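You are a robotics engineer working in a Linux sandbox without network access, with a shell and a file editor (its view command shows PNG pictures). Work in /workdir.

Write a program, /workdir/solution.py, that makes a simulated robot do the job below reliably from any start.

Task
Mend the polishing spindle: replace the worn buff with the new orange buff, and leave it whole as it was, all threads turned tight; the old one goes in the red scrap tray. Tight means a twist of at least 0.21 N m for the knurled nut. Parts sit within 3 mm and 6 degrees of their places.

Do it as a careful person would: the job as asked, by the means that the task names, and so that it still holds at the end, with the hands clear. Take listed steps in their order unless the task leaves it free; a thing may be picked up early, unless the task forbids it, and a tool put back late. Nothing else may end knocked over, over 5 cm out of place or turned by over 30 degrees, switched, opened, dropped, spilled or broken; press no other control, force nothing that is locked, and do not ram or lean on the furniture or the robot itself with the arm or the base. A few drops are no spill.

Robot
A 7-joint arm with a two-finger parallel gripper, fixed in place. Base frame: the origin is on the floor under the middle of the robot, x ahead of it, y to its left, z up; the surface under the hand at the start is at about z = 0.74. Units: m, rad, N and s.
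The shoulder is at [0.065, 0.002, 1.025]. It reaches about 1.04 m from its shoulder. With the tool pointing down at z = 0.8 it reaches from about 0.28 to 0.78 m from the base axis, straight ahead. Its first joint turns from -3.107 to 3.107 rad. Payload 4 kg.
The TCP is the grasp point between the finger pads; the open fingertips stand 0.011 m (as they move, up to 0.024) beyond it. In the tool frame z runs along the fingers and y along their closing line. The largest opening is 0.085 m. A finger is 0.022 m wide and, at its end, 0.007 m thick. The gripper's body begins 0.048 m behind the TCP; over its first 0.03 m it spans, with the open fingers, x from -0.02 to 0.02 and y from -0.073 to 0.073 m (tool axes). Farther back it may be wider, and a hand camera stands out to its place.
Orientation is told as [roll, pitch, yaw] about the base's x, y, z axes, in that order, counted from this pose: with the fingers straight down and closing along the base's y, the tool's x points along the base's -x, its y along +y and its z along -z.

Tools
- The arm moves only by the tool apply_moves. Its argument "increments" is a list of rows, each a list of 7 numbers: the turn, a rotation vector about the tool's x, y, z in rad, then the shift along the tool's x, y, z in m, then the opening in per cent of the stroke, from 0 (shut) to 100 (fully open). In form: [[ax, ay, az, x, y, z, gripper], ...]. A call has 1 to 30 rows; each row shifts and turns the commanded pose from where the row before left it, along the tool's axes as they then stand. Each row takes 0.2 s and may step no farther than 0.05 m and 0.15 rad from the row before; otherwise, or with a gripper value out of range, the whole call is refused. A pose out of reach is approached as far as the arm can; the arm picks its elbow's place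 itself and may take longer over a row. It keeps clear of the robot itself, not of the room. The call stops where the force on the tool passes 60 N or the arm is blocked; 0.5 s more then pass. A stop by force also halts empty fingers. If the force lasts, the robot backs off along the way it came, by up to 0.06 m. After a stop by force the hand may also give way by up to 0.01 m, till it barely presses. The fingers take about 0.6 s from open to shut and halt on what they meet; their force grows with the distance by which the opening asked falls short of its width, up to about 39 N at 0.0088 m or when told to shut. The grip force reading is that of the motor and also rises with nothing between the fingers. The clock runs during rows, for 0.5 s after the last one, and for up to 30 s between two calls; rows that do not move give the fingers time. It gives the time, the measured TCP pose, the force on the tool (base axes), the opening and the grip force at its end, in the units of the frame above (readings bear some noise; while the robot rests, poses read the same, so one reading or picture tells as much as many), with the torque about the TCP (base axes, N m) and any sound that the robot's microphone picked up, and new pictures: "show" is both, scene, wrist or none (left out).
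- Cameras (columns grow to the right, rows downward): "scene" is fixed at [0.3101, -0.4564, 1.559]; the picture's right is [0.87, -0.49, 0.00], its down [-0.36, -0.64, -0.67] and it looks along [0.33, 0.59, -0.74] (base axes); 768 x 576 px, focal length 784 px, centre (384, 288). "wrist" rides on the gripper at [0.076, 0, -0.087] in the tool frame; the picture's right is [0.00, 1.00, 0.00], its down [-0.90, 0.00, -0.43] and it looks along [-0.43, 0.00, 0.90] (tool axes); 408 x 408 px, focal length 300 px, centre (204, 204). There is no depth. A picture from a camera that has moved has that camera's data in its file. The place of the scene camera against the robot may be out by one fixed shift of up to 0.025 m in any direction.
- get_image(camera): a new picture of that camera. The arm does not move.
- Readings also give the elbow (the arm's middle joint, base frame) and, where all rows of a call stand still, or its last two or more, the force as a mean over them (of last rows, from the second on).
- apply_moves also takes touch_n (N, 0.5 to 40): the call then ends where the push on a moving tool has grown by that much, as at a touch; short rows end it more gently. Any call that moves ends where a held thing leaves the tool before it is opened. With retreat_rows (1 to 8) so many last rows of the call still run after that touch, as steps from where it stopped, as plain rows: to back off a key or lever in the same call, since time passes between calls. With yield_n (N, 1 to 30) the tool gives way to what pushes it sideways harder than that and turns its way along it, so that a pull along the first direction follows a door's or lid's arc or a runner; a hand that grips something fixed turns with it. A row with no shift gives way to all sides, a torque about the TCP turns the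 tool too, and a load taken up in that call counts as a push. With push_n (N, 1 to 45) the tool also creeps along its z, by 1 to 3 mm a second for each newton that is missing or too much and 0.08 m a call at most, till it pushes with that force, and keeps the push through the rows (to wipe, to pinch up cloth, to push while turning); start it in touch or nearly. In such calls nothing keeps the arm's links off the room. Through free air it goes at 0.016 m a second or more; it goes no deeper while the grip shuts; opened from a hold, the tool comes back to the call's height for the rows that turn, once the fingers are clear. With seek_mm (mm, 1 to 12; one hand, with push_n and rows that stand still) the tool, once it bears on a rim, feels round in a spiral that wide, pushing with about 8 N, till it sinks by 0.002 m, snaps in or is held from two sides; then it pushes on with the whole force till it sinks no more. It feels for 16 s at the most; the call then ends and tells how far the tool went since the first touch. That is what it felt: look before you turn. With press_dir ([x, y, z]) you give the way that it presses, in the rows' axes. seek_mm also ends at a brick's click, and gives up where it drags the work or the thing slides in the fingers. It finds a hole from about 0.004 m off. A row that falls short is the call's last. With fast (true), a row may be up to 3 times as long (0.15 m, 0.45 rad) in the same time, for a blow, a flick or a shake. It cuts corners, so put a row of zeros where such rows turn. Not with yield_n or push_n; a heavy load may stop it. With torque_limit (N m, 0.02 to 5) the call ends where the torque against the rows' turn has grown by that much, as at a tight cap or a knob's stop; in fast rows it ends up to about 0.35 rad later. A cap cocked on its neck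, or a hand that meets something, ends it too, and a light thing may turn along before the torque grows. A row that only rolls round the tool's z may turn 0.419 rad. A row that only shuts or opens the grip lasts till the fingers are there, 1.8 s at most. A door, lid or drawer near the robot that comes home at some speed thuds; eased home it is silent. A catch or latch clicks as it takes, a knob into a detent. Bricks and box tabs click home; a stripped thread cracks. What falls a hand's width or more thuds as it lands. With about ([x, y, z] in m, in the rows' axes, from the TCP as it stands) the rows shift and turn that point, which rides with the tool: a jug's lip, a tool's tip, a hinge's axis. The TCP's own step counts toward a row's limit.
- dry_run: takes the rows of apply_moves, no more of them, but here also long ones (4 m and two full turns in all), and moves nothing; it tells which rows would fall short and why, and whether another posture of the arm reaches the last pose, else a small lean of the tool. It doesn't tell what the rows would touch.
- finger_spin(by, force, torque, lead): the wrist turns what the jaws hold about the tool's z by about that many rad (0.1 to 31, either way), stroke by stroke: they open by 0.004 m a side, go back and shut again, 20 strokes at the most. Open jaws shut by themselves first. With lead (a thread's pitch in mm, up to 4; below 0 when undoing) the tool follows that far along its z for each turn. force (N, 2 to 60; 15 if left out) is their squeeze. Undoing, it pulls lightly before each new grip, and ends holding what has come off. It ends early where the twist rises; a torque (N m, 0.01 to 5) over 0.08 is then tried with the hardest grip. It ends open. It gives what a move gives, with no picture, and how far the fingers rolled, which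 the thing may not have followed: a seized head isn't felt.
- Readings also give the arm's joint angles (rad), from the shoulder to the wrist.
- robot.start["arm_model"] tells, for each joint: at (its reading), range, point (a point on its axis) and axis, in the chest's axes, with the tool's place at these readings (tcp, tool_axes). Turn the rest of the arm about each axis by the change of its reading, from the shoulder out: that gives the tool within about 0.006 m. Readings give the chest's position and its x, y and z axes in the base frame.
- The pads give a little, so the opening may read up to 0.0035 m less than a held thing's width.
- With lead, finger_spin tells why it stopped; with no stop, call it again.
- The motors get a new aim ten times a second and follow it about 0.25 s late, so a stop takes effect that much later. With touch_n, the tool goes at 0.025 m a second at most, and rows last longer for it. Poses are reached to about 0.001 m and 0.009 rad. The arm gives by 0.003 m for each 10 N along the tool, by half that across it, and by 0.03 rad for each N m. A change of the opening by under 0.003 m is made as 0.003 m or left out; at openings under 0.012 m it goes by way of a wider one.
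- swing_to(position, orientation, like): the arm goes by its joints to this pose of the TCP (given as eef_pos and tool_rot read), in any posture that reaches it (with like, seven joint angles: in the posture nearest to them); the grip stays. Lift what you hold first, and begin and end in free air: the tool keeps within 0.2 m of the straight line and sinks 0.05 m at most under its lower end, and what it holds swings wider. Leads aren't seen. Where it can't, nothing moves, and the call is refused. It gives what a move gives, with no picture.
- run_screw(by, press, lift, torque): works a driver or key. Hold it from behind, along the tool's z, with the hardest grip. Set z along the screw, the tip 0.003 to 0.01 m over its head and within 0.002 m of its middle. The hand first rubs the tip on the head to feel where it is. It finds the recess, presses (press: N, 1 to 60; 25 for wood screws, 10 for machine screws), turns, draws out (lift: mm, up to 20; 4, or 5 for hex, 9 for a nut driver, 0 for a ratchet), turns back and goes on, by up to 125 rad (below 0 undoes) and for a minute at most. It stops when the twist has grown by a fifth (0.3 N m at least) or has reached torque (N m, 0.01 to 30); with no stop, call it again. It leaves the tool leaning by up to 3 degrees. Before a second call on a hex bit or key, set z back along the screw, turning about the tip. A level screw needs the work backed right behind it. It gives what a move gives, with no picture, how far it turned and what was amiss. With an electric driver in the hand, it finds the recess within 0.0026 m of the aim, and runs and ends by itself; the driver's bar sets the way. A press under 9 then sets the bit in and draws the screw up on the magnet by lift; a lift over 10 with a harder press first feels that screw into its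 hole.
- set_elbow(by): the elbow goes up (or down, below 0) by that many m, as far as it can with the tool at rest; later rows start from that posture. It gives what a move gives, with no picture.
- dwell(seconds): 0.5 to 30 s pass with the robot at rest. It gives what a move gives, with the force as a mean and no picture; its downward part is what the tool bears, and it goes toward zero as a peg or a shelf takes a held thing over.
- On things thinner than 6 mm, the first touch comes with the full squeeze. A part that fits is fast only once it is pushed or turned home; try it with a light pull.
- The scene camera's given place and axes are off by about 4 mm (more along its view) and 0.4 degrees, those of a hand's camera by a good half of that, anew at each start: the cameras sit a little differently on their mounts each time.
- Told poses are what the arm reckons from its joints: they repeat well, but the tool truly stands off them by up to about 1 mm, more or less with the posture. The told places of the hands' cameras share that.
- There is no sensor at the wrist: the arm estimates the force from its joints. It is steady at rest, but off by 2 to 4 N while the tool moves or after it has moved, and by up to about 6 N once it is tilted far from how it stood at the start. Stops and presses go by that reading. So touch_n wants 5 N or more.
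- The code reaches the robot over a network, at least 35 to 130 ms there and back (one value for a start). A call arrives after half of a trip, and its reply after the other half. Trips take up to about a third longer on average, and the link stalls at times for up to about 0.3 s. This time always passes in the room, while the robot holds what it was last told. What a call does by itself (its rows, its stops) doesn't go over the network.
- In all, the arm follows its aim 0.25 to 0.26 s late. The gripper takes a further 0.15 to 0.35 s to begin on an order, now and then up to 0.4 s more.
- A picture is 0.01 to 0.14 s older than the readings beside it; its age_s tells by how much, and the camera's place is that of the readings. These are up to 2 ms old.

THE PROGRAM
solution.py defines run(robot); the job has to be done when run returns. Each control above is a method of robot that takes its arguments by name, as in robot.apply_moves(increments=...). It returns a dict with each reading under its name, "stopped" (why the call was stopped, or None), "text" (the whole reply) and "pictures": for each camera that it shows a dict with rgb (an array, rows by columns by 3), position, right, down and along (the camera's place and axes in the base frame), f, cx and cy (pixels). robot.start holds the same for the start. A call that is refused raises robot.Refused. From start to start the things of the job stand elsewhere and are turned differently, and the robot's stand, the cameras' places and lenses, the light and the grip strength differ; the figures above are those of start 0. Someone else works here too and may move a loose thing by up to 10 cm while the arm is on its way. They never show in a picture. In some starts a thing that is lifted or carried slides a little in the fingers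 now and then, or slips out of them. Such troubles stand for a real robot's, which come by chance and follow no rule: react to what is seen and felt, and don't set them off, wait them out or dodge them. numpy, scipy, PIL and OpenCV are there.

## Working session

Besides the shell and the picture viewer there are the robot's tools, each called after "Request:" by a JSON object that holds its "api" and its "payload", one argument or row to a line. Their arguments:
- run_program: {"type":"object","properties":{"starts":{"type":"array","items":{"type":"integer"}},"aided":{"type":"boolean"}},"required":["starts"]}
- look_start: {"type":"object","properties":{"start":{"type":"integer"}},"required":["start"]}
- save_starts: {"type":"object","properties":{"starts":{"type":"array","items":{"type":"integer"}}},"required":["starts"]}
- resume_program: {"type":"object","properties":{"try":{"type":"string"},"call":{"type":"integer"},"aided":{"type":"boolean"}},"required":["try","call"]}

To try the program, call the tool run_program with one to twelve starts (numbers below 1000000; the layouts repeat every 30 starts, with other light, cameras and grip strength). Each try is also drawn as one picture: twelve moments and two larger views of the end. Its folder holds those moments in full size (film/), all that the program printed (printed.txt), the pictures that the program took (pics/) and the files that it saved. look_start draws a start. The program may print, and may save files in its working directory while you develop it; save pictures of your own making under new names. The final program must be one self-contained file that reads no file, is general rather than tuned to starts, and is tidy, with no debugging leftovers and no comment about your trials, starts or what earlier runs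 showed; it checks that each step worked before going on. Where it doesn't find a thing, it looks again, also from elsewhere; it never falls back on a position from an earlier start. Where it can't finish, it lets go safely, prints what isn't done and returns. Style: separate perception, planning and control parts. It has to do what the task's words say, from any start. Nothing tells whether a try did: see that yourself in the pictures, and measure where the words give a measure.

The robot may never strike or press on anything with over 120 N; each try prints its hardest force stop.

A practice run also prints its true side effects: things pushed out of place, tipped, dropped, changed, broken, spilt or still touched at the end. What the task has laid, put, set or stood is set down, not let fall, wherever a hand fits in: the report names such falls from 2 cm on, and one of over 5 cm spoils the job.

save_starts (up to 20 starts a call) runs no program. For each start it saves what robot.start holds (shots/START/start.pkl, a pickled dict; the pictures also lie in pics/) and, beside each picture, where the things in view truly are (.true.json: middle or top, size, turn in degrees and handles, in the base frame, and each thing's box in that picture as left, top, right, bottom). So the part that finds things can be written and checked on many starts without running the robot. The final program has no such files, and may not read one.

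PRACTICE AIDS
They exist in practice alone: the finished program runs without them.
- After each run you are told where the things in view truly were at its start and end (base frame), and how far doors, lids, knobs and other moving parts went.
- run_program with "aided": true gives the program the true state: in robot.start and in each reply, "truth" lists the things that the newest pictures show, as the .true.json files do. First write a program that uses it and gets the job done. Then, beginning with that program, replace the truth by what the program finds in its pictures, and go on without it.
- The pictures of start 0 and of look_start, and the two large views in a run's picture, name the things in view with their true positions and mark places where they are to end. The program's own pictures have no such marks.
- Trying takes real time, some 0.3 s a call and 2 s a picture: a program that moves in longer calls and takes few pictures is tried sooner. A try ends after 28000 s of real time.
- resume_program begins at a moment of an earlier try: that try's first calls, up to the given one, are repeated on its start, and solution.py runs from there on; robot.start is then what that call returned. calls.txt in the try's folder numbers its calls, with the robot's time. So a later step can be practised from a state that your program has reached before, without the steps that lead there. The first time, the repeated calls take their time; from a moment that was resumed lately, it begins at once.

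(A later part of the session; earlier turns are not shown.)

```bash
cd /workdir && cat src/a_*.py src/b_*.py
```

```text
"""Replace the worn buff of the polishing spindle.

The cap is pulled off, the nut is undone and the stack is laid out on the mat. The worn buff goes
in the scrap tray, and the stack is rebuilt on the new buff. Parts are handled with the hand
leaning, so that the rod passes the palm and the hand camera looks straight down at the part.

Sections: the job and the hand, perception, planning, control, the steps of the job.
Units are m, rad and N, in the base frame.
"""
import re
from contextlib import suppress
from dataclasses import dataclass, replace
from functools import partial

import cv2
import numpy as np
from scipy.spatial.transform import Rotation

# ------------------------------------------------------------------ the job and the hand

TABLE = 0.74
ROD_TOP = TABLE + 0.162
SPINDLE_TOP = TABLE + 0.174
UP = np.array([0.0, 0.0, 1.0])

STROKE = 0.085          # largest opening of the fingers
PAD_HALF_WIDTH = 0.011
LEAN = 0.70             # of the hand from the upright, while it handles a part
CRUISE = SPINDLE_TOP + 0.05
PITCH = 0.0015
THREAD = 0.009          # how far the nut travels from tight to free


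PLATE_SIZE, PLATE_TOP = (0.14, 0.15), TABLE + 0.008
TRAY_SIZE, TRAY_RIM, TRAY_FLOOR = (0.108, 0.128), TABLE + 0.028, TABLE + 0.004


@dataclass(frozen=True)
class Part:
    """A round part of the spindle. Heights count from its foot."""
    name: str
    colour: str
    radius: float
    rim: float              # height of the upper edge of its widest circle
    seat: float             # z of its foot on the spindle
    width: float            # between the fingers
    hold: float = 0.002     # height that the fingers reach down to
    soft: bool = False

    @property
    def open(self):
        return 2 * self.radius + 0.016

    @property
    def shut(self):
        """A buff is held lightly, or its hole would close on the rod."""
        return self.width - 0.0044 if self.soft else 0.0


def buff(name, colour, seat):
    return Part(name, colour, 0.026, 0.016, TABLE + seat, 0.052, soft=True)


def spacer(name, seat):
    return Part(name, 'black', 0.013, 0.014, TABLE + seat, 0.026)


ROD = Part('rod', 'steel', 0.005, 0.0, TABLE + 0.138, 0.010)   # its upper end, above the buffs
CAP = Part('tip cap', 'red', 0.010, 0.014, TABLE + 0.155, 0.020)
NUT = Part('knurled nut', 'brass', 0.015, 0.012, TABLE + 0.141, 0.030)
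FLANGE = Part('steel flange', 'steel', 0.019, 0.004, TABLE + 0.128, 0.022, hold=0.006)
UPTURNED_FLANGE = replace(FLANGE, width=2 * FLANGE.radius, hold=0.003)
STACK = [FLANGE, buff('white buff', 'white', 0.112), spacer('upper spacer', 0.098),
         buff('yellow buff', 'yellow', 0.082), spacer('lower spacer', 0.068)]
WORN_BUFF = buff('worn buff', 'brown', 0.052)
NEW_BUFF = buff('new buff', 'orange', 0.052)


class Trouble(Exception):
    """A step did not work and cannot be put right."""


class Slipped(Exception):
    """The part is not, or no longer, properly in the fingers."""


def point(xy, z):
    return np.array([xy[0], xy[1], z], float)


def heading(angle):
    return np.array([np.cos(angle), np.sin(angle)])


def bearing(xy):
    return float(np.arctan2(xy[1], xy[0]))


def hand_axes(azimuth, lean):
    """Tool axes with the fingers leaning towards an azimuth, the camera on that side."""
    return Rotation.from_euler('yz', [-lean, azimuth]).as_matrix() @ np.diag([1.0, -1.0, -1.0])


def finger_reach(opening):
    """How far the fingertips stand beyond the TCP: they swing on links."""
    return np.sqrt(0.0572 ** 2 - (opening / 2 - 0.005) ** 2) - 0.033


# ------------------------------------------------------------------ perception

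CELL = 0.002
GRID = np.stack(np.meshgrid(np.arange(0.15, 1.05, CELL), np.arange(-0.65, 0.65, CELL),
                            indexing='ij'), axis=-1)


def lifted(xy, z):
    return np.concatenate([xy, np.full(xy.shape[:-1] + (1,), z)], axis=-1)


def circle(count):
    return heading(np.linspace(0, 2 * np.pi, count, endpoint=False)).T


class View:
    """A picture of the hand camera, with its pixels sorted by colour against the mat's."""

    def __init__(self, picture, tcp, tool_axes, gap, camera_shift, mat_tint=None):
        self.axes = np.array([picture['right'], picture['down'], picture['along']])
        self.origin = np.array(picture['position']) + camera_shift @ self.axes
        self.focal, self.centre = picture['f'], np.array([picture['cx'], picture['cy']]) - 0.5
        self.rgb = cv2.GaussianBlur(np.asarray(picture['rgb'], np.float32), (0, 0), 0.7)
        self.open = self._not_hand(tcp, tool_axes, gap)
        logs = np.log(cv2.GaussianBlur(self.rgb, (0, 0), 0.8) + 4)
        tint = logs[..., [0, 2]] - logs[..., [1]]
        self.mat_tint = self._mat_tint(tint, logs[..., 1], mat_tint)
        self.colours = self._sort_colours(tint - self.mat_tint, logs[..., 1])

    def _not_hand(self, tcp, tool_axes, gap):
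        rows, columns = np.indices(self.rgb.shape[:2])
        rays = np.dstack([columns - self.centre[0], rows - self.centre[1],
                          np.full(rows.shape, self.focal)]) @ self.axes @ tool_axes
        eye = (self.origin - tcp) @ tool_axes
        hidden = np.zeros(rows.shape, bool)
        for x in np.linspace(-PAD_HALF_WIDTH, PAD_HALF_WIDTH, 7):
            hit = eye + rays * ((x - eye[0]) / np.minimum(rays[..., :1], -1e-6))
            finger = (hit[..., 2] < finger_reach(gap) + 0.004) & (abs(hit[..., 1]) > gap / 2 - 0.002)
            hidden |= finger | (hit[..., 2] < -0.048)
        return ~hidden

    def _mat_tint(self, tint, light, known):
        """The commonest tint on the bench, or the one nearest to a known tint."""
        if known is None:
            bench = lifted(GRID[(abs(GRID - [0.55, 0.0]) < [0.2, 0.3]).all(axis=-1)][::9], TABLE)
            usable = (self.open & (light > np.log(50))).astype(np.float32)
            samples = self.sample(tint, bench)[self.sample(usable, bench) > 0.9]
            known = np.median(samples, axis=0)
        near = self.open & (np.linalg.norm(tint - known, axis=-1) < 0.08)
        return np.median(tint[near], axis=0) if near.sum() > 2000 else known

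    def _sort_colours(self, tint, light):
        warm, blue = tint[..., 0], tint[..., 1]
        mat = self.open & (np.hypot(warm, blue) < 0.10)
        light = light - (np.median(light[mat]) if mat.any() else np.log(120))
        plain = np.hypot(warm - 0.21, blue - 0.12) < 0.14
        glare = self.rgb[..., 1] > 215
        golden = (warm > 0.05) & (warm < 0.62) & (blue < -0.12)
        masks = {
            'mat': mat,
            'blue': np.hypot(warm + 0.03, blue - 0.22) < 0.12,
            'red': (warm > 0.62) & (blue > -0.25) & (light > -2.6),
            'orange': (warm > 0.54) & (blue < -0.3),
            'yellow': golden & (blue < -0.45),
            'brass': golden | (glare & ~mat),
            'steel': plain | (glare & ~mat),
            'white': (plain & (light > -0.2)) | (glare & ~mat),
            'black': plain & (light < 0.0),
            'brown': (warm > 0.25) & (warm < 0.95) & (blue > -0.6) & (light < -0.45),
        }
        masks['ground'] = masks['mat'] | masks['blue'] | masks['red']
        masks['open'] = self.open
        return {name: (mask & self.open).astype(np.float32) for name, mask in masks.items()}

    def sample(self, image, points):
        """The image's values where these points appear; zero outside the picture."""
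        local = (points - self.origin) @ self.axes.T
        pixels = self.centre + self.focal * local[..., :2] / np.maximum(local[..., 2:], 1e-3)
        flat = np.clip(pixels, -10, 5000).astype(np.float32).reshape(-1, points.shape[-2], 2)
        values = cv2.remap(image, flat, None, cv2.INTER_LINEAR)
        return values.reshape(points.shape[:-1] + image.shape[2:])

    def plan(self, colour, z):
        """A colour's mask, laid on the grid at a height."""
        return self.sample(self.colours[colour], lifted(GRID, z))

    def pixel_size(self, position):
        return np.linalg.norm(position - self.origin) / self.focal


def ring_mean(plan, inner, outer):
    span = np.arange(-int(outer / CELL), int(outer / CELL) + 1) * CELL
    distance = np.hypot(*np.meshgrid(span, span))
    kernel = ((distance >= inner) & (distance <= outer)).astype(np.float32)
    return cv2.filter2D(plan, -1, kernel / kernel.sum(), borderType=cv2.BORDER_CONSTANT)


def find_rectangle(views, colour, size, z):
    """The middle of a rectangle of this colour and size that stands on the mat, or None."""
    best, least = None, 0.03
    for view in views:
        mask = cv2.morphologyEx((view.plan(colour, z) > 0.5).astype(np.uint8), cv2.MORPH_OPEN,
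                                np.ones((3, 3), np.uint8))
        mat = view.plan('mat', z)
        for outline in cv2.findContours(mask, cv2.RETR_EXTERNAL, cv2.CHAIN_APPROX_SIMPLE)[0]:
            (column, row), sides, angle = cv2.minAreaRect(outline)
            misfit = np.abs(np.sort(sides) * CELL - size).sum()
            if misfit < least:
                corners = cv2.boxPoints(((column, row), (sides[0] + 12, sides[1] + 12), angle))
                border = cv2.polylines(np.zeros_like(mask), [corners.astype(np.int32)], True, 1)
                if mat[border > 0].mean() > 0.4:
                    best, least = GRID[0, 0] + CELL * np.array([row, column]), misfit
    return best


def find_discs(view, part, foot=TABLE, on_ground=True, least=0.4):
    """(score, xy) of the patches that have the part's colour and about its size."""
    z = foot + 0.7 * part.rim
    own = view.plan(part.colour, z)
    around = view.plan('ground' if on_ground else 'open', z) * (1 - own)
    blur = 0.002 + 2.5 * (view.origin[2] - z) / view.focal
    band = part.radius + blur, part.radius + blur + 0.005
    seen = np.maximum(ring_mean(view.plan('open', z), *band), 0.5)
    score = ring_mean(own, 0.5 * part.radius, part.radius - 0.001) * ring_mean(around, *band) / seen
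    found = []
    while score.max() > least and len(found) < 5:
        cell = np.unravel_index(score.argmax(), score.shape)
        found.append((float(score[cell]), GRID[cell]))
        score[np.linalg.norm(GRID - GRID[cell], axis=-1) < 2 * part.radius] = 0
    return found


def fit_circle(view, guess, z, radius, reach, squeeze=np.eye(2)):
    """Fit a level circle to the picture's edges, within reach of a guess.

    Gives its middle, its radius and the share of its visible length that lies on an edge.
    """
    normals = circle(90) @ squeeze
    pixel = view.pixel_size(point(guess, z))

    def contrast(centres, radii):
        inner, outer = (lifted(centres + (radii + side) * normals, z) for side in (-pixel, pixel))
        seen = view.sample(view.colours['open'], outer) > 0.9
        step = view.sample(view.rgb, outer) - view.sample(view.rgb, inner)
        return np.linalg.norm(step, axis=-1) * seen, seen

    span = np.arange(-reach, reach + 1e-9, pixel)
    centres = guess + np.stack(np.meshgrid(span, span), axis=-1).reshape(-1, 1, 2)
    radii = radius * np.array([0.96, 0.98, 1.0, 1.02])
    strength, seen = contrast(centres, radii[:, None, None, None])
    score = np.sqrt(np.minimum(strength, 60)).sum(axis=-1) / np.maximum(seen.sum(axis=-1), 20)
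    size, place = np.unravel_index(score.argmax(), score.shape)
    centre, radius = centres[place, 0], radii[size]

    offsets = np.linspace(-2.5, 2.5, 41) * pixel
    for _ in range(2):
        strength, seen = contrast(centre, radius + offsets[:, None, None])
        peak = strength.argmax(axis=0)
        edge = seen.all(axis=0) & (strength.max(axis=0) > 8) & (peak > 0) & (peak < 40)
        if edge.sum() < 10:
            return centre, radius, 0.0
        design = np.column_stack([normals, np.ones(len(normals))])[edge]
        found, weight = offsets[peak[edge]], np.ones(edge.sum())
        for _ in range(8):
            step = np.linalg.solve((design.T * weight) @ design + 0.05 * np.eye(3),
                                   (design.T * weight) @ found)
            misfit = (found - design @ step) / pixel
            weight = 1 / (1 + (misfit / 0.4) ** 2)
        centre, radius = centre + step[:2], radius + step[2]
    return centre, radius, (abs(misfit) < 0.7).sum() / max(seen.all(axis=0).sum(), 15)


def measure_part(view, part, guess, foot, reach=0.004, squeeze=np.eye(2)):
    """The exact place of an upright part that is seen from above near a guess, or None."""
    z = foot + part.rim
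    centre, radius, support = fit_circle(view, guess, z, part.radius, reach, squeeze)
    face = lifted(centre + 0.72 * part.radius * circle(40), z)
    seen = view.sample(view.colours['open'], face).sum()
    share = view.sample(view.colours[part.colour], face).sum() / max(seen, 5)
    if support > 0.45 and share > 0.6 and abs(radius - part.radius) < 0.0006 + 0.06 * part.radius:
        return centre
    return None


def measure_lying_part(view, part, guess):
    """The place of a part that lies on its side and the azimuth of its top, or None.

    From above it is a rectangle. The cap's top is the side whose corners are cut off.
    """
    cell = 0.0005
    span = np.arange(-part.radius - 0.012, part.radius + 0.012, cell)
    patch = guess + np.stack(np.meshgrid(span, span), axis=-1)
    mask = view.sample(view.colours[part.colour], lifted(patch, TABLE + part.radius)) > 0.5
    mask = cv2.morphologyEx(mask.astype(np.uint8), cv2.MORPH_OPEN, np.ones((3, 3), np.uint8))
    outlines = cv2.findContours(mask, cv2.RETR_EXTERNAL, cv2.CHAIN_APPROX_SIMPLE)[0]
    if not outlines:
        return None
    hull = cv2.convexHull(max(outlines, key=cv2.contourArea))
    middle, sides, angle = cv2.minAreaRect(hull)
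    length, width = np.sort(sides) * cell
    if (cv2.contourArea(hull) < 0.87 * sides[0] * sides[1] or abs(width - 2 * part.radius) > 0.004
            or not -0.003 < length - part.rim < 0.009):
        return None
    corners = cv2.boxPoints((middle, sides, angle))
    cut = np.array([-cv2.pointPolygonTest(hull, corner.tolist(), True) for corner in corners])
    following = np.roll(corners, -1, axis=0)
    top = np.argmax(cut + np.roll(cut, -1) + 0.5 * np.linalg.norm(following - corners, axis=1))
    return patch[0, 0] + cell * np.array(middle), bearing((corners + following)[top] / 2 - middle)


def shows_bore(view, xy):
    """Whether the cap stands upside down: it is then darker in the middle than at the brim."""
    middle, brim = (view.sample(view.rgb, lifted(xy + radius * circle(20), TABLE + CAP.rim)).mean()
                    for radius in (0.003, 0.008))
    return middle < 0.85 * brim


def examine(view, part, near):
    """The place of a loose part below the camera, and the azimuth of its top if it has toppled."""
    spots = [xy for _, xy in find_discs(view, part, least=0.25) if np.linalg.norm(xy - near) < 0.03]
    for guess in spots:
        if lying := measure_lying_part(view, part, guess):
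            return lying
        xy = measure_part(view, part, guess, TABLE)
        if xy is not None:
            return xy, bearing(xy) if part is CAP and shows_bore(view, xy) else None
    return None, None


def camera_error(sights, z):
    """How far the camera is off its told place, and where each posture of the arm finds a point.

    sights maps postures to their (view, xy) sightings of the point. The camera's error turns
    with the hand and the point does not, which sets the two apart.
    """
    count = len(sights)
    design, seen = [np.hstack([0.03 * np.eye(3), np.zeros((3, 2 * count))])], [np.zeros(3)]
    for index, sightings in enumerate(sights.values()):
        for view, xy in sightings:
            ray = point(xy, z) - view.origin
            slide = view.axes[:, :2] - np.outer(view.axes[:, 2], ray[:2] / ray[2])
            design.append(np.hstack([-slide.T, np.eye(2, 2 * count, 2 * index)]))
            seen.append(xy)
    solution = np.linalg.lstsq(np.vstack(design), np.concatenate(seen), rcond=None)[0]
    return solution[:3], dict(zip(sights, solution[3:].reshape(count, 2)))


class Eye:
    """The hand camera, with what has been learned about it."""

    def __init__(self, arm):
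        self.arm = arm
        self.shift = np.zeros(3)
        self.mat_tint = None

    def look(self):
        arm = self.arm
        picture = arm.robot.get_image(camera='wrist')['pictures']['wrist']
        view = View(picture, arm.position, arm.axes, arm.gap, self.shift, self.mat_tint)
        self.mat_tint = view.mat_tint
        return view
```

```bash
cd /workdir && cat src/c_*.py src/d_*.py
```

```text
# ------------------------------------------------------------------ planning

LEFT, RIGHT = -1.2, 1.2     # the hand's azimuth against the bearing, as it comes from either side
FROM_THE_LEFT = np.arange(LEFT, -0.1, 0.2)
SHOULDER = np.array([0.06, 0.0, 1.025])
UPPER_ARM, FOREARM, HAND_LENGTH = 0.421, 0.314, 0.31


def hold_position(part, xy, foot, axes):
    """The TCP that brings the pads' lowest corners to the part's sides, just over its foot."""
    leaning = np.sign(axes[2, 0]) * (abs(axes[2, 0]) > 0.1)
    corner = np.array([-PAD_HALF_WIDTH * leaning, 0.0, finger_reach(part.width)])
    return point(xy, foot + part.hold) - axes @ corner


def arm_margin(position, axes):
    """How well the arm takes a pose, as a length: short of its reach, shoulder and wrist bent."""
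    span = position - HAND_LENGTH * axes[:, 2] - SHOULDER
    length = np.linalg.norm(span)
    margin = min(length - 0.27, 0.725 - length, np.linalg.norm(span - UPPER_ARM * UP) - FOREARM)
    if margin > 0:
        bend = np.arccos((length ** 2 + FOREARM ** 2 - UPPER_ARM ** 2) / (2 * length * FOREARM))
        slope = np.arcsin(span[2] / length) - bend
        forearm = point(np.cos(slope) * heading(bearing(span)), np.sin(slope))
        margin = min(margin, 0.1 * (np.arccos(forearm @ axes[:, 2]) - 0.2))
    return margin


def spindle_clearance(position, axes, opening, spindle):
    """The least distance between the hand and the spindle, both taken as rounded shapes."""
    side = opening / 2
    balls = np.array([(0, sign * y, z, r) for sign in (-1, 1) for y, z, r in
                      ((side + 0.004, 0.01, 0.012), (side + 0.012, -0.025, 0.02),
                       (0.045, -0.06, 0.028))]
                     + [(0, 0, -z, 0.055) for z in (0.11, 0.16, 0.21, 0.26, 0.31)]
                     + [(0.076, 0, -0.09, 0.035)])
    centres = position + balls[:, :3] @ axes.T
    distance = np.linalg.norm(centres[:, :2] - spindle, axis=1)
    return min((np.hypot(np.maximum(distance - radius, 0), np.maximum(centres[:, 2] - top, 0))
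                - balls[:, 3]).min() for radius, top in ((0.027, SPINDLE_TOP), (0.042, TABLE + 0.03)))


class Bench:
    """Which places of the mat are free, and how the hand can get at them."""

    def __init__(self, views, spindle):
        self.spindle = spindle
        seen_free = np.max([view.plan('mat', TABLE) for view in views], axis=0) > 0.5
        self.free = cv2.medianBlur(seen_free.astype(np.uint8), 3)

    def mark(self, xy, radius, free):
        self.free[np.linalg.norm(GRID - xy, axis=-1) < radius] = free

    def _room(self):
        return cv2.distanceTransform(self.free, cv2.DIST_L2, 5) * CELL

    def _margin(self, part, xy, axes):
        position = hold_position(part, xy, TABLE, axes)
        return min(arm_margin(position, axes), arm_margin(point(position, CRUISE), axes),
                   spindle_clearance(position, axes, part.open, self.spindle))

    def free_spot(self, part, leans, spares=(0.045, 0.03)):
        """The nearest place to the spindle where the hand can handle the part at these leans."""
        room = self._room()[::4, ::4]
        for spare in spares:
            spots = GRID[::4, ::4][room > part.radius + spare]
            nearby = self.spindle + [-0.1, 0.12]
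            for xy in spots[np.argsort(np.linalg.norm(spots - nearby, axis=1))]:
                if all(self._margin(part, xy, hand_axes(bearing(xy) + LEFT, lean)) > 0.025
                       for lean in leans):
                    return xy
        raise Trouble(f'there is no room on the mat for the {part.name}')

    def laying_axes(self, part, xy, lean):
        """The hand's axes for laying a part down: from as far to the left as the arm likes."""
        return max((hand_axes(bearing(xy) + side, lean) for side in FROM_THE_LEFT),
                   key=lambda axes: min(self._margin(part, xy, axes), 0.025))

    def taking_axes(self, part, xy):
        """The leaning hand's axes that give arm and fingers most room at a part, or None."""
        self.mark(xy, part.radius + 0.014, True)
        room = self._room()

        def merit(side):
            axes = hand_axes(bearing(xy) + side, LEAN)
            tips = [xy + sign * (part.open / 2 + 0.006) * axes[:2, 1] - back * axes[:2, 2]
                    for sign in (-1, 1) for back in (0.0, 0.02)]
            cells = np.clip(np.round((tips - GRID[0, 0]) / CELL), 0, np.array(room.shape) - 1)
            finger_room = room[tuple(cells.astype(int).T)].min()
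            return (3 * min(self._margin(part, xy, axes), 0.025) + min(finger_room, 0.022)
                    - 0.002 * abs(abs(side) - RIGHT) - 0.001 * (side > 0))

        axes = hand_axes(bearing(xy) + max(np.arange(-1.6, 1.61, 0.1), key=merit), LEAN)
        return axes if self._margin(part, xy, axes) > -0.005 else None

    def tipping_axes(self, part, xy, top):
        """The upright hand's axes across a toppled part, facing its top if the wrist can, or None."""
        axes = hand_axes(top + np.pi * (np.cos(top - bearing(xy)) < -0.6), 0.0)
        return axes if self._margin(part, xy, axes) > 0 else None


def side_of(position, axes):
    """Below zero where the hand comes from the left, above zero where it comes from the right."""
    return np.sin(bearing(axes[:2, 0]) - bearing(position))


def outlook(xy, back):
    """A pose from which the camera sees a place, past whatever the fingers hold."""
    poses = [(point(xy - back * heading(azimuth), CRUISE + 0.04), hand_axes(azimuth, LEAN))
             for azimuth in bearing(xy) + FROM_THE_LEFT]
    return max(poses, key=lambda pose: min(arm_margin(*pose), 0.025))


def route(position, axes, goal, goal_axes):
    """Waypoints that pass over the spindle. The hand changes sides standing nearly upright."""
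    if np.linalg.norm((goal - position)[:2]) < 0.03 and np.allclose(axes, goal_axes, atol=0.05):
        return [(goal, goal_axes)]
    waypoints = []
    if position[2] < CRUISE - 0.005:
        waypoints.append((point(position, CRUISE), axes))
    if side_of(position, axes) * side_of(goal, goal_axes) < -0.02:
        middle = (position[:2] + goal[:2]) / 2
        radius = np.clip(np.linalg.norm(middle), 0.55, 0.62)
        waypoints.append((point(radius * heading(bearing(middle)), CRUISE + 0.02),
                          hand_axes(bearing(middle), 0.1)))
    if goal[2] < CRUISE - 0.005:
        waypoints.append((point(goal, CRUISE), goal_axes))
    return waypoints + [(goal, goal_axes)]


# ------------------------------------------------------------------ control

class Arm:
    """Moves in the base frame, on top of the robot's rows in tool axes."""

    DOWNWARD = np.diag([-1.0, 1.0, -1.0])   # the tool's axes at zero roll, pitch and yaw

    def __init__(self, robot):
        self.robot = robot
        self.reading = robot.start
        self.opening = STROKE
        self.aim, self.aim_axes = self.position, self.axes

    @property
    def position(self):
        return np.array(self.reading['eef_pos'])

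    @property
    def axes(self):
        return Rotation.from_euler('xyz', self.reading['tool_rot']).as_matrix() @ self.DOWNWARD

    @property
    def gap(self):
        return self.reading['finger_gap']

    @property
    def holds(self):
        """Whether the fingers press on something thicker than the rod."""
        return self.reading['finger_force'] > 0.4 and self.gap > ROD.width + 0.001

    def heard(self, sound):
        return sound in self.reading['text']

    def _send(self, rows, **options):
        per_cent = float(np.clip(100 * self.opening / STROKE, 0, 100))
        increments = [[*map(float, row), per_cent] for row in rows]
        self.reading = self.robot.apply_moves(increments=increments, **{'show': 'none', **options})
        return self.reading['stopped']

    def _rows(self, waypoints, step, turn_step=0.14):
        rows, position, axes = [], self.aim, self.aim_axes
        for goal, goal_axes in waypoints:
            turn = Rotation.from_matrix(axes.T @ goal_axes).as_rotvec()
            shift = goal - position
            count = int(max(np.linalg.norm(shift) / step, np.linalg.norm(turn) / turn_step)) + 1
            for _ in range(count):
                rows.append([*(turn / count), *(axes.T @ shift / count)])
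                axes = axes @ Rotation.from_rotvec(turn / count).as_matrix()
            position = goal
        return rows

    def _run(self, rows, goal, goal_axes, **options):
        for first in range(0, len(rows), 30):
            stopped = self._send(rows[first:first + 30], **options)
            if stopped:
                self.aim, self.aim_axes = self.position, self.axes
                return stopped
        self.aim, self.aim_axes = goal, goal_axes
        return None

    def push(self, position, axes=None, step=0.002, **options):
        """Move where something may resist; tells why the robot stopped, or None."""
        axes = self.aim_axes if axes is None else axes
        return self._run(self._rows([(position, axes)], step), position, axes, **options)

    def roll(self, angle, step=0.3, **options):
        """Turn the upright hand, anticlockwise as seen from above; tells why it stopped."""
        count = int(abs(angle) / step) + 1
        axes = self.aim_axes @ Rotation.from_euler('z', -angle).as_matrix()
        return self._run([[0, 0, -angle / count, 0, 0, 0]] * count, self.aim, axes, **options)

    def move(self, position, axes=None, step=0.04):
        """Move through free air."""
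        axes = self.aim_axes if axes is None else axes
        for _ in range(3):
            stopped = self.push(position, axes, step)
            if not stopped:
                break
            if 'left the tool' not in stopped:
                raise Trouble(f'the arm was stopped: {stopped}')
            if not self.holds:
                raise Slipped()
        # The rows count from the robot's own aim, which is only known through the readings.
        error = Rotation.from_matrix(axes.T @ self.axes).as_rotvec()
        self.aim = position + 0.6 * (self.position - position)
        self.aim_axes = axes @ Rotation.from_rotvec(0.6 * error).as_matrix()
        if np.linalg.norm(self.position - position) > 0.02:
            raise Trouble(f'the arm does not reach {np.round(position, 3)}')

    def slide(self, position, stage=0.012, touch=9):
        """Go straight up or down, steering back onto the line at each stage.

        The joints stick when they stand, so the hand is placed best while it moves.
        Tells how far short of the goal something was felt.
        """
        stalls = 0
        while abs(position[2] - self.position[2]) > 0.0012 and stalls < 3:
            before = self.position[2]
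            goal = self.aim + np.clip(position - self.position, -stage, stage) * [0.5, 0.5, 1.0]
            goal[:2] = np.clip(goal[:2], position[:2] - 0.003, position[:2] + 0.003)
            stopped = self.push(goal, step=0.004, touch_n=touch)
            headway = abs(self.position[2] - before)
            if stopped and 'left the tool' not in stopped and headway < 0.002:
                break
            stalls = stalls + 1 if headway < 0.001 else 0
        return abs(position[2] - self.position[2])

    def grip(self, opening):
        self.opening = opening
        self._run([np.zeros(6)], self.aim, self.aim_axes)

    def fingers_rest(self):
        """Wait a moment; tells whether the fingers stood still and pressed lightly all the while."""
        first = self.reading
        self.grip(self.opening)
        return (abs(self.gap - first['finger_gap']) < 0.0008
                and all(r['finger_force'] < 8 and not r['stopped'] for r in (first, self.reading)))

    def spin(self, angle, force, torque):
        """Turn a nut clockwise, stroke by stroke; tells how far, and whether the twist was reached."""
        self.reading = self.robot.finger_spin(by=angle, force=force, torque=torque, lead=1000 * PITCH)
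        self.aim, self.aim_axes, self.opening = self.position, self.axes, self.gap
        rolled = re.search(r'fingers rolled: (\S+)', self.reading['text'])
        return float(rolled[1]) if rolled else 0.0, 'rose to the torque' in self.reading['text']

    def unwind(self, turn=0.0):
        """Roll the upright hand back, the way it came, to an azimuth against the bearing."""
        wrist = self.reading['joint angles'][6]
        ahead = bearing(self.axes[:2, 0]) - bearing(self.position) - wrist
        self.roll(turn - wrist - np.arctan2(np.sin(ahead), np.cos(ahead)), step=0.4)

    def swing(self, position, axes):
        """Go by the joints to a pose, with the elbow up and the wrist in mid range."""
        angles = Rotation.from_matrix(axes @ self.DOWNWARD.T).as_euler('xyz')
        like = [bearing(position), 0.2, 0.0, 1.4, 0.0, 1.4, 0.0]
        try:
            self.reading = self.robot.swing_to(
                position=position.tolist(), orientation=angles.tolist(), like=like)
        except self.robot.Refused:
            return False
        self.aim, self.aim_axes = self.position, self.axes
        return not self.reading['stopped']
```

```bash
cd /workdir && cat src/e_*.py
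```

```text
# ------------------------------------------------------------------ the steps of the job

UPRIGHT = 0.0
SWING = 2.0             # the hand turns this far to either side of the bearing to undo the nut
TWIST = 0.36            # N m asked of the nut: 0.21, and room for the error of the reading
TIPPED = 1.0            # a part that the upright hand took falls over when laid down at this lean
FAR_FORWARD, FAR_BACK = 1.1, -0.9
CARRY_STEP = 0.025
DEEPER = 0.007          # on the rod the fingers reach below a buff, so that it may slide a little
SURVEYS = ((0.5, 1.16, 0.55), (0.6, 1.08, 0.6), (0.42, 1.1, 0.3))    # radius, height, lean
TRIES = 6


class Job:
    def __init__(self, robot):
        self.arm = Arm(robot)
        self.eye = Eye(self.arm)
        self.bench = None
        self.spindle = self.tray = None
        self.axis = {}      # the rod's xy as the arm reckons it, for LEFT, UPRIGHT and RIGHT
        self.places = {}    # where each loose part was last known to lie
        self.gripped = None  # the part that the fingers last closed on

    def steps(self):
        """The job in its order, as (description, action)."""
        def each(verb, action, parts):
            return [(f'{verb} the {part.name}', partial(action, part)) for part in parts]

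        return [('find the spindle, the tray and the new buff', self.find_job),
                ('measure the spindle', self.find_axis),
                *each('take off', self.take_off, [CAP, NUT, *STACK, WORN_BUFF]),
                ('put the worn buff in the tray', self.see_to_scrap),
                *each('put on', self.put_on, [NEW_BUFF, *STACK[::-1], NUT]),
                ('tighten the nut', self.tighten_nut),
                *each('put on', self.put_on, [CAP]),
                ('check that the worn buff is still in the tray', self.see_to_scrap)]

    def travel(self, goal, axes, step=0.04):
        for position, tool in route(self.arm.position, self.arm.aim_axes, goal, axes):
            self.arm.move(position, tool, step)

    def rod_axes(self, side):
        return hand_axes(bearing(self.spindle) + side, LEAN)

    def let_go(self, part):
        self.arm.grip(part.open)
        self.arm.move(point(self.arm.position, max(self.arm.position[2], CRUISE)), step=0.02)

    # ---- finding things

    def take_posture(self):
        """Bring the joints to the posture from which all the work is in reach."""
        if not any(self.arm.swing(point(radius * heading(angle), 1.08), hand_axes(angle, 0.2))
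                   for radius, angle in ((0.6, 0.0), (0.56, 0.4), (0.56, -0.4))):
            raise Trouble('the arm finds no way to its working posture')

    def survey(self, radius, height, lean):
        """Pictures of the whole bench from above."""
        self.arm.push(point(self.arm.position, max(self.arm.position[2], CRUISE + 0.08)), step=0.03)
        views = [self.eye.look() for angle in (0.4, 0.0, -0.4)
                 if self.arm.swing(point(radius * heading(angle), height), hand_axes(angle, lean))]
        self.take_posture()
        return views

    def find_job(self):
        self.arm.grip(STROKE)
        views = []
        for station in SURVEYS:
            views += self.survey(*station)
            self.spindle = find_rectangle(views, 'blue', PLATE_SIZE, PLATE_TOP)
            self.tray = find_rectangle(views, 'red', TRAY_SIZE, TRAY_RIM)
            buffs = [found for view in views for found in find_discs(view, NEW_BUFF)]
            if self.spindle is not None and self.tray is not None and buffs:
                self.places[NEW_BUFF] = max(buffs, key=lambda found: found[0])[1]
                self.bench = Bench(views, self.spindle)
                return
        raise Trouble('the spindle, the tray or the new buff is not to be seen')

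    def sight_cap(self, reach):
        view = self.eye.look()
        xy, _, support = fit_circle(view, self.spindle, CAP.seat + CAP.rim, CAP.radius, reach)
        if support < 0.45:
            raise Trouble('the tip cap is not to be seen on the spindle')
        return view, xy

    def find_axis(self):
        """Sight the cap from all round, for the camera's error and the rod's exact place."""
        z, forward = CAP.seat + CAP.rim, bearing(self.spindle)
        self.travel(point(self.spindle, CRUISE), self.rod_axes(RIGHT))
        view = self.eye.look()
        caps = [xy for _, xy in find_discs(view, CAP, CAP.seat, on_ground=False)]
        if caps:
            self.spindle = min(caps, key=lambda xy: np.linalg.norm(xy - self.spindle))
        sights = {RIGHT: [self.sight_cap(0.005)], UPRIGHT: [], LEFT: []}
        self.spindle = sights[RIGHT][0][1]
        for turn in (SWING, 0.0, -SWING):
            self.arm.move(point(self.spindle, CRUISE - 0.015), hand_axes(forward + turn, 0.0))
            sights[UPRIGHT].append(self.sight_cap(0.009))
        for back in (0.06, 0.0):
            xy = self.spindle - back * heading(forward + LEFT)
            self.arm.move(point(xy, CRUISE), self.rod_axes(LEFT))
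            sights[LEFT].append(self.sight_cap(0.009))
        self.eye.shift, self.axis = camera_error(sights, z)
        self.spindle = self.bench.spindle = self.axis[UPRIGHT]

    def feel_rod(self):
        """Pinch the bare rod from either side, which draws the hand to its very middle.

        The shift shows the camera's sideways error, and with it that of the rod's place.
        """
        arm, opening, across = self.arm, self.arm.opening, self.arm.aim_axes[:, 1]
        position = hold_position(ROD, self.axis[LEFT], ROD.seat, arm.aim_axes)
        shifts = []
        for aside in (-0.0015, 0.0015):
            arm.move(position + aside * across, step=0.02)
            arm.grip(ROD.shut)
            if abs(arm.gap - ROD.width) < 0.003:
                shifts.append((arm.position - position) @ across)
            arm.grip(opening)
        if len(shifts) == 2:
            self.eye.shift[0] += np.mean(shifts)
            for side in (LEFT, RIGHT):
                self.axis[side] = self.axis[side] + np.mean(shifts) * self.rod_axes(side)[:2, 1]

    def tray_views(self):
        for back in (0.15, 0.24):
            self.travel(*outlook(self.tray, back), CARRY_STEP)
            yield self.eye.look()
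        for station in SURVEYS:
            yield from self.survey(*station)

    def find_tray(self):
        """Find the tray anew; gives the picture that shows it."""
        for view in self.tray_views():
            tray = find_rectangle([view], 'red', TRAY_SIZE, TRAY_RIM)
            if tray is not None:
                self.tray = tray
                return view
        raise Trouble('the scrap tray is not to be seen')

    def map_bench(self, station=SURVEYS[0]):
        self.arm.opening = STROKE
        views = self.survey(*station)
        self.bench = Bench(views, self.spindle)
        return views

    def search(self, part):
        """Places where the part may lie, the likeliest first."""
        if part in self.places:
            yield self.places.pop(part)
        for station in SURVEYS:
            views = self.map_bench(station)
            tried = []
            patches = [found for view in views for found in find_discs(view, part, least=0.25)]
            for _, xy in sorted(patches, key=lambda found: -found[0]):
                if all(np.linalg.norm(xy - other) > 0.02 for other in tried + list(self.places.values())):
                    tried.append(xy)
                    yield xy

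    def locate(self, part):
        """Bring the hand close over a loose part; gives its place, and its top if it has toppled."""
        for xy in self.search(part):
            axes = self.bench.taking_axes(part, xy)
            if axes is None:
                continue
            self.arm.opening = part.open
            for height in (0.06, 0.03):
                self.travel(hold_position(part, xy, TABLE + height, axes), axes)
                xy, top = examine(self.eye.look(), part, xy)
                if xy is None:
                    break
            else:
                return xy, top
        raise Trouble(f'the {part.name} is not to be found')

    def place_in_hand(self, part):
        """Where the held part is now, seen from above; None if it is not held as it was taken."""
        arm = self.arm
        corner = arm.position - hold_position(part, (0, 0), 0.0, arm.axes)
        across = arm.axes[:2, 1]
        squeeze = np.eye(2) - part.soft * (1 - arm.gap / part.width) * np.outer(across, across)
        return measure_part(self.eye.look(), part, corner[:2], corner[2], 0.005, squeeze)

    # ---- parts on the bench

    def close_on(self, part):
        """Grip; tells whether something is held, and opens the fingers again if not."""
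        arm = self.arm
        for _ in range(TRIES if part.soft else 1):
            arm.grip(part.shut)
            # The fingers may bounce on a buff, and would then lose it.
            if (not part.soft or arm.fingers_rest()) and arm.holds:
                self.gripped = part
                return True
            arm.grip(part.open)
        return False

    def pick(self, part, xy, axes):
        """Lift a part from the bench; tells whether it sits in the fingers just as planned."""
        arm = self.arm
        position = hold_position(part, xy, TABLE, axes)
        self.travel(position + 0.02 * UP, axes)
        short = arm.slide(position, 0.01, touch=7)
        if short > 0.01 or not self.close_on(part):
            raise Slipped()
        arm.move(position + 0.04 * UP, step=0.015)
        return short < 0.003 and (part.soft or abs(arm.gap - part.width) < 0.003)

    def take_from_bench(self, part):
        """Find the part and lift it. One that has fallen badly is first stood on the mat anew."""
        for _ in range(TRIES):
            xy, top = self.locate(part)
            upright = None if top is None else self.bench.tipping_axes(part, xy, top)
            if upright is not None:
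                self.pick(part, xy, upright)
                self.park(part, TIPPED)
            elif self.pick(part, xy, self.arm.aim_axes) and top is None:
                return
            elif part is FLANGE and self.arm.gap > FLANGE.width + 0.008:
                self.turn_flange_over()
            else:
                self.park(part)
        raise Trouble(f'the {part.name} does not come to stand upright')

    def turn_flange_over(self):
        """That takes well over a right angle: the hand leans far forward, and then far back."""
        xy = self.bench.free_spot(FLANGE, (LEAN, FAR_FORWARD, FAR_BACK), spares=(0.11, 0.07))
        self.set_down(FLANGE, xy, LEAN)
        azimuth = bearing(xy) + LEFT
        self.pick(UPTURNED_FLANGE, xy + 0.007 * heading(azimuth), hand_axes(azimuth, FAR_FORWARD))
        self.set_down(UPTURNED_FLANGE, xy, FAR_BACK)
        self.places[FLANGE] = xy

    def set_down(self, part, xy, lean, floor=TABLE):
        arm, axes = self.arm, self.bench.laying_axes(part, xy, lean)
        position = hold_position(part, xy, floor, axes)
        self.travel(position + 0.03 * UP, axes, CARRY_STEP)
        if not arm.holds:
            raise Slipped()
        arm.slide(position - 0.001 * UP, 0.04, touch=6)
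        self.let_go(part)

    def park(self, part, lean=None):
        """Lay the held part on a free spot, by default with the hand upright or leaning as it is."""
        if lean is None:
            lean = LEAN * (abs(self.arm.axes[2, 0]) > 0.1)
        xy = self.bench.free_spot(part, (lean, LEAN))
        self.set_down(part, xy, lean)
        self.places[part] = xy
        self.bench.mark(xy, part.radius, False)

    def recover(self, part):
        """After a slip, lay down a part that is still in the fingers; tells whether it was."""
        self.arm.grip(max(part.shut - 0.004, 0.0))
        with suppress(Slipped):
            if self.arm.holds:
                self.park(part)
                return True
        self.let_go(part)
        return False

    def scrap(self):
        self.find_tray()
        self.set_down(WORN_BUFF, self.tray, LEAN, TRAY_FLOOR)

    def see_to_scrap(self):
        """Look whether the worn buff lies in the tray, and fetch it if it does not."""
        for _ in range(TRIES):
            view = self.find_tray()
            if any(np.linalg.norm(xy - self.tray) < 0.045
                   for _, xy in find_discs(view, WORN_BUFF, TRAY_FLOOR, on_ground=False)):
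                return
            try:
                self.take_from_bench(WORN_BUFF)
                self.scrap()
            except Slipped:
                self.recover(WORN_BUFF)
        raise Trouble('the worn buff does not stay in the tray')

    # ---- taking parts off the rod

    def grip_on_rod(self, part, foot):
        """Grip where the part sits on the rod; tells whether it is there."""
        arm, axes = self.arm, self.rod_axes(LEFT)
        arm.opening = part.open
        self.travel(point(hold_position(part, self.axis[LEFT], foot, axes), CRUISE), axes)
        if part.soft:
            self.feel_rod()
        position = hold_position(part, self.axis[LEFT], foot - DEEPER * part.soft, axes)
        if arm.slide(position + 0.018 * UP, 0.08) > 0.003 or arm.slide(position, 0.006) > 0.003:
            raise Trouble(f'something is in the way of the {part.name} on the rod')
        return self.close_on(part)

    def lift_off_rod(self, part):
        arm = self.arm
        clear = hold_position(part, self.axis[LEFT], ROD_TOP + 0.008, arm.aim_axes)
        if part is CAP:
            arm.move(clear + 0.005 * UP, step=0.002)
        elif arm.slide(clear, touch=20) > 0.003:
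            self.let_go(part)
            raise Slipped()
        arm.move(point(arm.position, CRUISE), step=CARRY_STEP)
        if not arm.holds:
            raise Slipped()

    def straddle_nut(self, foot):
        """Bring the open fingers of the upright hand to the nut's sides."""
        arm = self.arm
        axes = hand_axes(bearing(arm.aim_axes[:2, 0]), 0.0)
        position = hold_position(NUT, self.axis[UPRIGHT], foot - 0.001, axes)
        for _ in range(3):
            arm.move(position, axes, 0.02)
            if np.linalg.norm(arm.position - position) < 0.001:
                break

    def unscrew_nut(self, foot):
        """Turn the nut under a light pull until it lifts; tells whether it was there."""
        arm = self.arm
        arm.opening = NUT.open
        self.travel(point(self.spindle, CRUISE), hand_axes(bearing(self.spindle) - SWING, 0.0))
        for stroke in range(16):
            self.straddle_nut(foot)
            if not self.close_on(NUT):
                return False
            start = arm.position
            arm.push(arm.aim + (0.0045 if stroke else 0.001) * UP)
            arm.roll(2 * SWING)
            if arm.holds and arm.position[2] - start[2] > 0.0032:
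                arm.move(point(arm.position, CRUISE), step=0.005)
                arm.unwind()
                return True
            arm.grip(NUT.open)
            arm.unwind(-SWING)
            foot = min(foot + PITCH * SWING / np.pi, NUT.seat + THREAD)
        raise Trouble('the nut does not come off')

    def take_off(self, part):
        """Take a part off the spindle and lay it down. One that falls off is looked for later."""
        for attempt in range(TRIES):
            try:
                if part is NUT:
                    there = self.unscrew_nut(NUT.seat + THREAD * (attempt > 0))
                elif there := self.grip_on_rod(part, part.seat):
                    self.lift_off_rod(part)
                if not there and attempt == 0:
                    raise Trouble(f'the {part.name} is not on the spindle')
                if not there:
                    self.map_bench()
                elif part is WORN_BUFF:
                    self.scrap()
                else:
                    self.park(part)
                return
            except Slipped:
                if self.recover(part):
                    return
        raise Trouble(f'the {part.name} keeps slipping back')

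    # ---- putting parts on the rod

    def thread_on(self, part, rest):
        """Thread the held part on the rod and carry it down until its foot is at rest."""
        arm = self.arm
        side = LEFT if side_of(arm.position, arm.axes) < 0 else RIGHT
        axes = self.rod_axes(side)
        tip = hold_position(part, self.axis[side], ROD_TOP, axes)
        depth = min(ROD_TOP - rest, 0.014)
        self.travel(tip + 0.02 * UP, axes, CARRY_STEP)
        for miss in ((0, 0), (0, 0), (1, 0), (-1, 0), (0, 1), (0, -1), (0, 0)):
            xy = self.place_in_hand(part)
            if xy is None:
                raise Slipped()
            over = point(arm.position[:2] + self.axis[side] + 0.001 * np.array(miss) - xy, tip[2])
            arm.move(over + 0.014 * UP)
            arm.slide(over + 0.002 * UP, 0.006)
            entered = arm.slide(over - depth * UP, 0.008, touch=7) < depth - 0.003
            # A buff that meets the rod's end is not felt: it is pushed up in the fingers.
            if entered and (not part.soft or self.place_in_hand(part) is not None):
                if arm.slide(over + (rest - ROD_TOP - 0.001) * UP) < 0.004:
                    return
            arm.slide(over + 0.02 * UP, touch=20)
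        raise Slipped()

    def press_cap_home(self):
        arm = self.arm
        for depth in (0.010, 0.016, 0.020):
            arm.push(point(arm.aim, arm.position[2] - depth))
            snapped, seated = arm.heard('snap'), arm.position[2]
            arm.push(point(arm.aim, seated + 0.003 * (not snapped)))
            if not arm.holds:
                raise Slipped()
            if snapped or arm.position[2] - seated < 0.0012:
                return
        raise Trouble('the tip cap does not snap on')

    def put_on(self, part):
        """Put a part on the rod. After a slip it is looked for there first, then on the bench."""
        rest = part.seat + THREAD * (part is NUT)
        for attempt in range(TRIES):
            try:
                if not (attempt and part not in self.places and self.grip_on_rod(part, rest)):
                    self.take_from_bench(part)
                    self.thread_on(part, rest)
                if part is CAP:
                    self.press_cap_home()
                self.let_go(part)
                return
            except Slipped:
                self.recover(part)
        raise Trouble(f'the {part.name} does not go on the rod')

    def tighten_nut(self):
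        """Run the nut down until the twist has been reached twice running."""
        arm, full = self.arm, 2 * np.pi * THREAD / PITCH
        self.travel(point(self.spindle, CRUISE), hand_axes(bearing(self.spindle), 0.0))
        turned, stops = 0.0, 0
        for _ in range(12):
            self.straddle_nut(NUT.seat + THREAD * max(1 - turned / full, 0))
            if turned < full:
                angle, stopped = arm.spin(min(full + 2 - turned, 31), 15, TWIST)
            else:
                angle, stopped = arm.spin(np.pi, 40, TWIST)
            turned, stops = turned + angle, (stops + 1) * stopped
            if stops == 2:
                break
        self.let_go(NUT)
        arm.unwind()
        if stops < 2 or turned < 0.8 * full:
            raise Trouble('the nut does not come down tight')

    # ---- ending

    def clear_hands(self):
        """Lay down a part that is still held, and take the open hand up and out of the way."""
        arm = self.arm
        with suppress(Trouble, Slipped, arm.robot.Refused):
            if arm.holds and self.gripped:
                self.park(self.gripped)
        with suppress(Trouble, Slipped, arm.robot.Refused):
            arm.grip(STROKE)
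            arm.move(point(arm.position, max(arm.position[2], CRUISE + 0.05)))


def run(robot):
    job = Job(robot)
    steps = job.steps()
    try:
        while steps:
            steps[0][1]()
            steps.pop(0)
    except (Trouble, Slipped, robot.Refused) as trouble:
        print(f'Stopped: {trouble}. Not done:', '; '.join(name for name, _ in steps))
    job.clear_hands()
```

```bash
cd /workdir && cat dev/spy.py dev/t1.py dev/off.py dev/o4.py dev/sum.py dev/f.sh dev/t6.py
```

```text
# ================================================================== DEV HARNESS
import pickle as _pk
_tr = open('trace.txt', 'w', buffering=1)
def tr(*a): print(*a, file=_tr)
np.set_printoptions(suppress=True, linewidth=200, precision=4)
class Spy:
    def __init__(s, robot, verbose=True):
        s.r = robot; s.start = robot.start; s.Refused = robot.Refused; s.log = []; s.verbose = verbose; s.truth = {}; s.n = 0; s.watch = None
        s.note(robot.start)
    def note(s, rep):
        s.seen = [t['name'] for t in rep.get('truth') or []]
        for t in rep.get('truth') or []: s.truth[t['name']] = t
    def __getattr__(s, name):
        f = getattr(s.r, name)
        def call(**kw):
            s.n += 1
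            try: rep = f(**kw)
            except s.Refused as e:
                tr('#%d' % s.n, name, 'REFUSED', e); raise
            s.note(rep); s.log.append((s.n, name, kw, rep))
            if s.verbose and 'eef_pos' in rep:
                extra = [l[:160].replace('; the commanded pose is now the measured one', '').replace('the force on the tool changed by as much as was asked', 'TOUCH').replace('the held thing left the tool', 'LEFT') for l in rep['text'].split('\n') if l and not l.startswith(('t:', 'eef', 'tool_rot', 'contact', 'torque', 'finger_', 'joint', 'elbow', 'chest', 'mean force', 'picture', 'truth'))]
                extra += ['%s%s t%d' % (n[:6], t.get('centre'), t.get('tilt', 0)) for n, t in s.truth.items() if s.watch and s.watch in n and t.get('size', [0])[0] < 0.06 and n in s.seen]
                o = {k: v for k, v in kw.items() if k not in ('increments', 'show', 'position', 'orientation', 'like')}
                tr('#%d t%.0f %s n%d %s p%s F%s Tz%.2f g%.1f/%.1f %s' % (s.n, rep['t'], name[:5], len(kw.get('increments', [])), o or '', rep['eef_pos'], rep['contact_force'], rep['torque'][2], rep['finger_gap'] * 1e3, rep['finger_force'], ' | '.join(extra)))
            return rep
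        return call
    def save(s): _pk.dump(s.log, open('log.pkl', 'wb'))

def _wrap(cls, names):
    for n in names:
        def mk(f, n):
            def g(self, *a, **k):
                if a and hasattr(a[0], 'name'): self.arm.robot.watch = {'new buff': 'orange', 'upper spacer': 'spacer', 'lower spacer': 'spacer'}.get(a[0].name, a[0].name)
                tr('>>', n, *[getattr(x, 'name', x if np.ndim(x) < 2 else '') for x in a])
                r = f(self, *a, **k)
                if r is not None and not isinstance(r, (View, list)): tr('<<', n, r)
                return r
            return g
        if hasattr(cls, n): setattr(cls, n, mk(getattr(cls, n), n))
_wrap(Job, [n for n in vars(Job) if not n.startswith('_') and n not in ('steps', 'travel', 'rod_axes', 'search', 'survey', 'sight_cap', 'close_on', 'straddle_nut')])
_fc = fit_circle
def fit_circle(view, guess, z, radius, *a):
    r = _fc(view, guess, z, radius, *a); tr('   fit r%.1f z%.3f' % (radius * 1e3, z), 'at', r[0], 'moved', ((r[0] - guess) * 1e3).round(1), 'r%.2f s%.2f' % (r[1] * 1e3, r[2])); return r
_run = run
def run(robot):
    spy = Spy(robot)
    try: _run(spy)
    finally: spy.save()
import pickle,sys,time
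exec(open('/workdir/src/a_model.py').read()+open('/workdir/src/b_perception.py').read())
np.set_printoptions(suppress=True,linewidth=200,precision=2)
D=np.diag([-1.,1,-1])
def load(run):
    L=pickle.load(open(f'/workdir/runs/{run}/log.pkl','rb')); T={}; out={}; last=None
    for n,name,kw,rep in L:
        for t in rep.get('truth',[]): T[t['name']]=t
        if 'eef_pos' in rep: last=rep
        if 'wrist' in rep.get('pictures',{}): out[n]=(rep['pictures']['wrist'],np.array(last['eef_pos']),Rotation.from_euler('xyz',last['tool_rot']).as_matrix()@D,last['finger_gap'])
    return out,T
def paint(v):
    col={'mat':(0,150,0),'blue':(200,80,0),'steel':(150,150,150),'black':(60,60,60),'white':(255,255,255),'brown':(20,60,110),'brass':(0,170,170),'yellow':(0,255,255),'orange':(0,130,255),'red':(0,0,255)}
    im=np.zeros(v.rgb.shape,np.uint8); im[v.open]=(255,0,255)
    for k,c in col.items(): im[v.colours[k]>0]=c
    return np.hstack([v.rgb[...,::-1].astype(np.uint8),im])
exec(open('/workdir/dev/off.py').read())
import glob,re,collections
parts={p.name:p for p in [CAP,NUT,*STACK,WORN_BUFF,NEW_BUFF]}
res=collections.defaultdict(list); ratios=[]
for d in sorted(glob.glob('/workdir/runs/02[5689]_start*')):
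    run=d.split('/')[-1]; P,T=load(run); L=open(d+'/trace.txt').read().split('\n')
    n0=min(P); tint=View(*P[n0],np.zeros(3)).mat_tint
    for i,l in enumerate(L):
        m=re.match(r'>> look_for (.*) \[\s*(\S+)\s+(\S+?)\s*\]',l)
        if not m or not L[i+2].startswith('<< look_for'): continue
        n=int(re.match(r'#(\d+)',L[i-1])[1])+1; part=parts[m[1]]; near=np.array([float(m[2]),float(m[3])])
        for k in (n,n+2):
            if k not in P: continue
            v=View(*P[k],np.array([0,0,-0.004]),tint); xy,top=examine(v,part,near)
            res[part.name].append('ok' if xy is not None and top is None else 'none' if xy is None else 'top')
            if res[part.name][-1]!='ok': print(run,k,part.name,xy,top)
            if part is CAP and xy is not None:
                a,b=(v.sample(v.rgb, lifted(xy + r * circle(20), TABLE + CAP.rim)).mean() for r in (0.003, 0.008)); ratios.append(round(a/b,2))
print({k:dict(collections.Counter(v)) for k,v in res.items()}); print(sorted(ratios))
P,T=load('031_start19'); tint=View(*P[min(P)],np.zeros(3)).mat_tint
for k,near in ((11,(.495,.137)),(13,(.495,.137)),(29,(.488,-.112)),(31,(.488,-.112)),(47,(.494,-.101)),(49,(.494,-.101))):
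    v=View(*P[k],np.zeros(3),tint); xy,top=examine(v,CAP,np.array(near)); a,b=(v.sample(v.rgb, lifted(xy + r * circle(20), TABLE + CAP.rim)).mean() for r in (0.003, 0.008)); print(k,xy*1e3,top,a/b)
P,T=load('029_start12'); tint=View(*P[min(P)],np.zeros(3)).mat_tint
print(examine(View(*P[418],np.zeros(3),tint),STACK[2],np.array([.608,.166])))
import sys,re,glob
for d in sorted(glob.glob(f'/workdir/runs/{sys.argv[1]}_start*'),key=lambda d:int(d.split('start')[1])):
    t=open(d+'/trace.txt').read(); c=lambda k:len(re.findall(k,t))
    spins=re.findall(r'fingers rolled: (\S+) \| strokes: \d+( \| stopped)?',t)
    print(d.split('_')[1],'LEFT',c('LEFT'),'hand',c('>> place_in_hand'),'rod',c('>> grip_on_rod'),'bench',c('>> take_from_bench'),'look',c('>> look_for'),'map',c('>> map_bench'),'recover',re.findall(r'>> recover (.*)',t),'tray',c('>> find_tray'),re.findall(r'heard: (\w+)',t),'spin',' '.join('%.1f%s'%(float(a),'!'*bool(b)) for a,b in spins), 'OOR'*c('out of reach'))
sed 's/apply //; s/ Tz[-0-9.]*//; s/stopped in row//; s/{.touch_n.: /T/' | cut -c1-150
from dataclasses import replace
def run(robot):
    spy = Spy(robot); j = Job(spy); arm = j.arm
    j.spindle = np.array([0.595, 0.01]); j.eye.mat_tint = None
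    j.map_bench()
    def look(name, xy):
        axes = hand_axes(bearing(xy) + LEFT, LEAN); arm.opening = 0.05
        j.travel(hold_position(CAP, xy, TABLE + 0.06, axes), axes); j.eye.look()
        t = [t for t in spy.log[-1][3]['truth'] if name in t['name']][0]
        print(name, 'pics', spy.n, t['centre'], 'tilt', t['tilt'], 'yaw', t['yaw'])
        return np.array(t['centre'][:2])
    def tip(part, xy, l1, l2, to=None, ahead=0.0):
        az = bearing(xy) + LEFT
        a1 = hand_axes(az, l1); arm.opening = part.open
        P = hold_position(part, xy + ahead * heading(az), TABLE, a1); j.travel(P + 0.04 * UP, a1); s = arm.slide(P, 0.02, touch=7); arm.grip(0)
        g = arm.gap; q1 = np.array(arm.reading['joint angles']).round(2)
        arm.move(P + 0.06 * UP, step=0.02)
        to = xy if to is None else np.array(to); a2 = hand_axes(bearing(to) + LEFT, l2); P = hold_position(part, to, TABLE, a2)
        j.travel(P + 0.04 * UP, a2); s2 = arm.slide(P - 0.001 * UP, 0.04, touch=6)
        print('   tip', l1, l2, 'short %.1f gap %.1f  short %.1f' % (s * 1e3, g * 1e3, s2 * 1e3), q1, np.array(arm.reading['joint angles']).round(2))
        j.let_go(part)
    RIM = replace(FLANGE, width=0.038, hold=0.003)
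    c = look('flange', np.array([0.422, 0.15]))
    tip(FLANGE, c, LEAN, LEAN, (0.45, -0.23)); c = look('flange', np.array([0.45, -0.23]))
    for l1, l2 in ((1.1, -0.9), (1.2, -0.9), (1.15, -1.0)):
        if spy.truth['steel flange']['tilt'] < 90:
            tip(FLANGE, c, -0.9, 1.15, ahead=-0.003); c = look('flange', c)
        tip(RIM, c, l1, l2, ahead=0.005); c = look('flange', c)
    spy.save()
```

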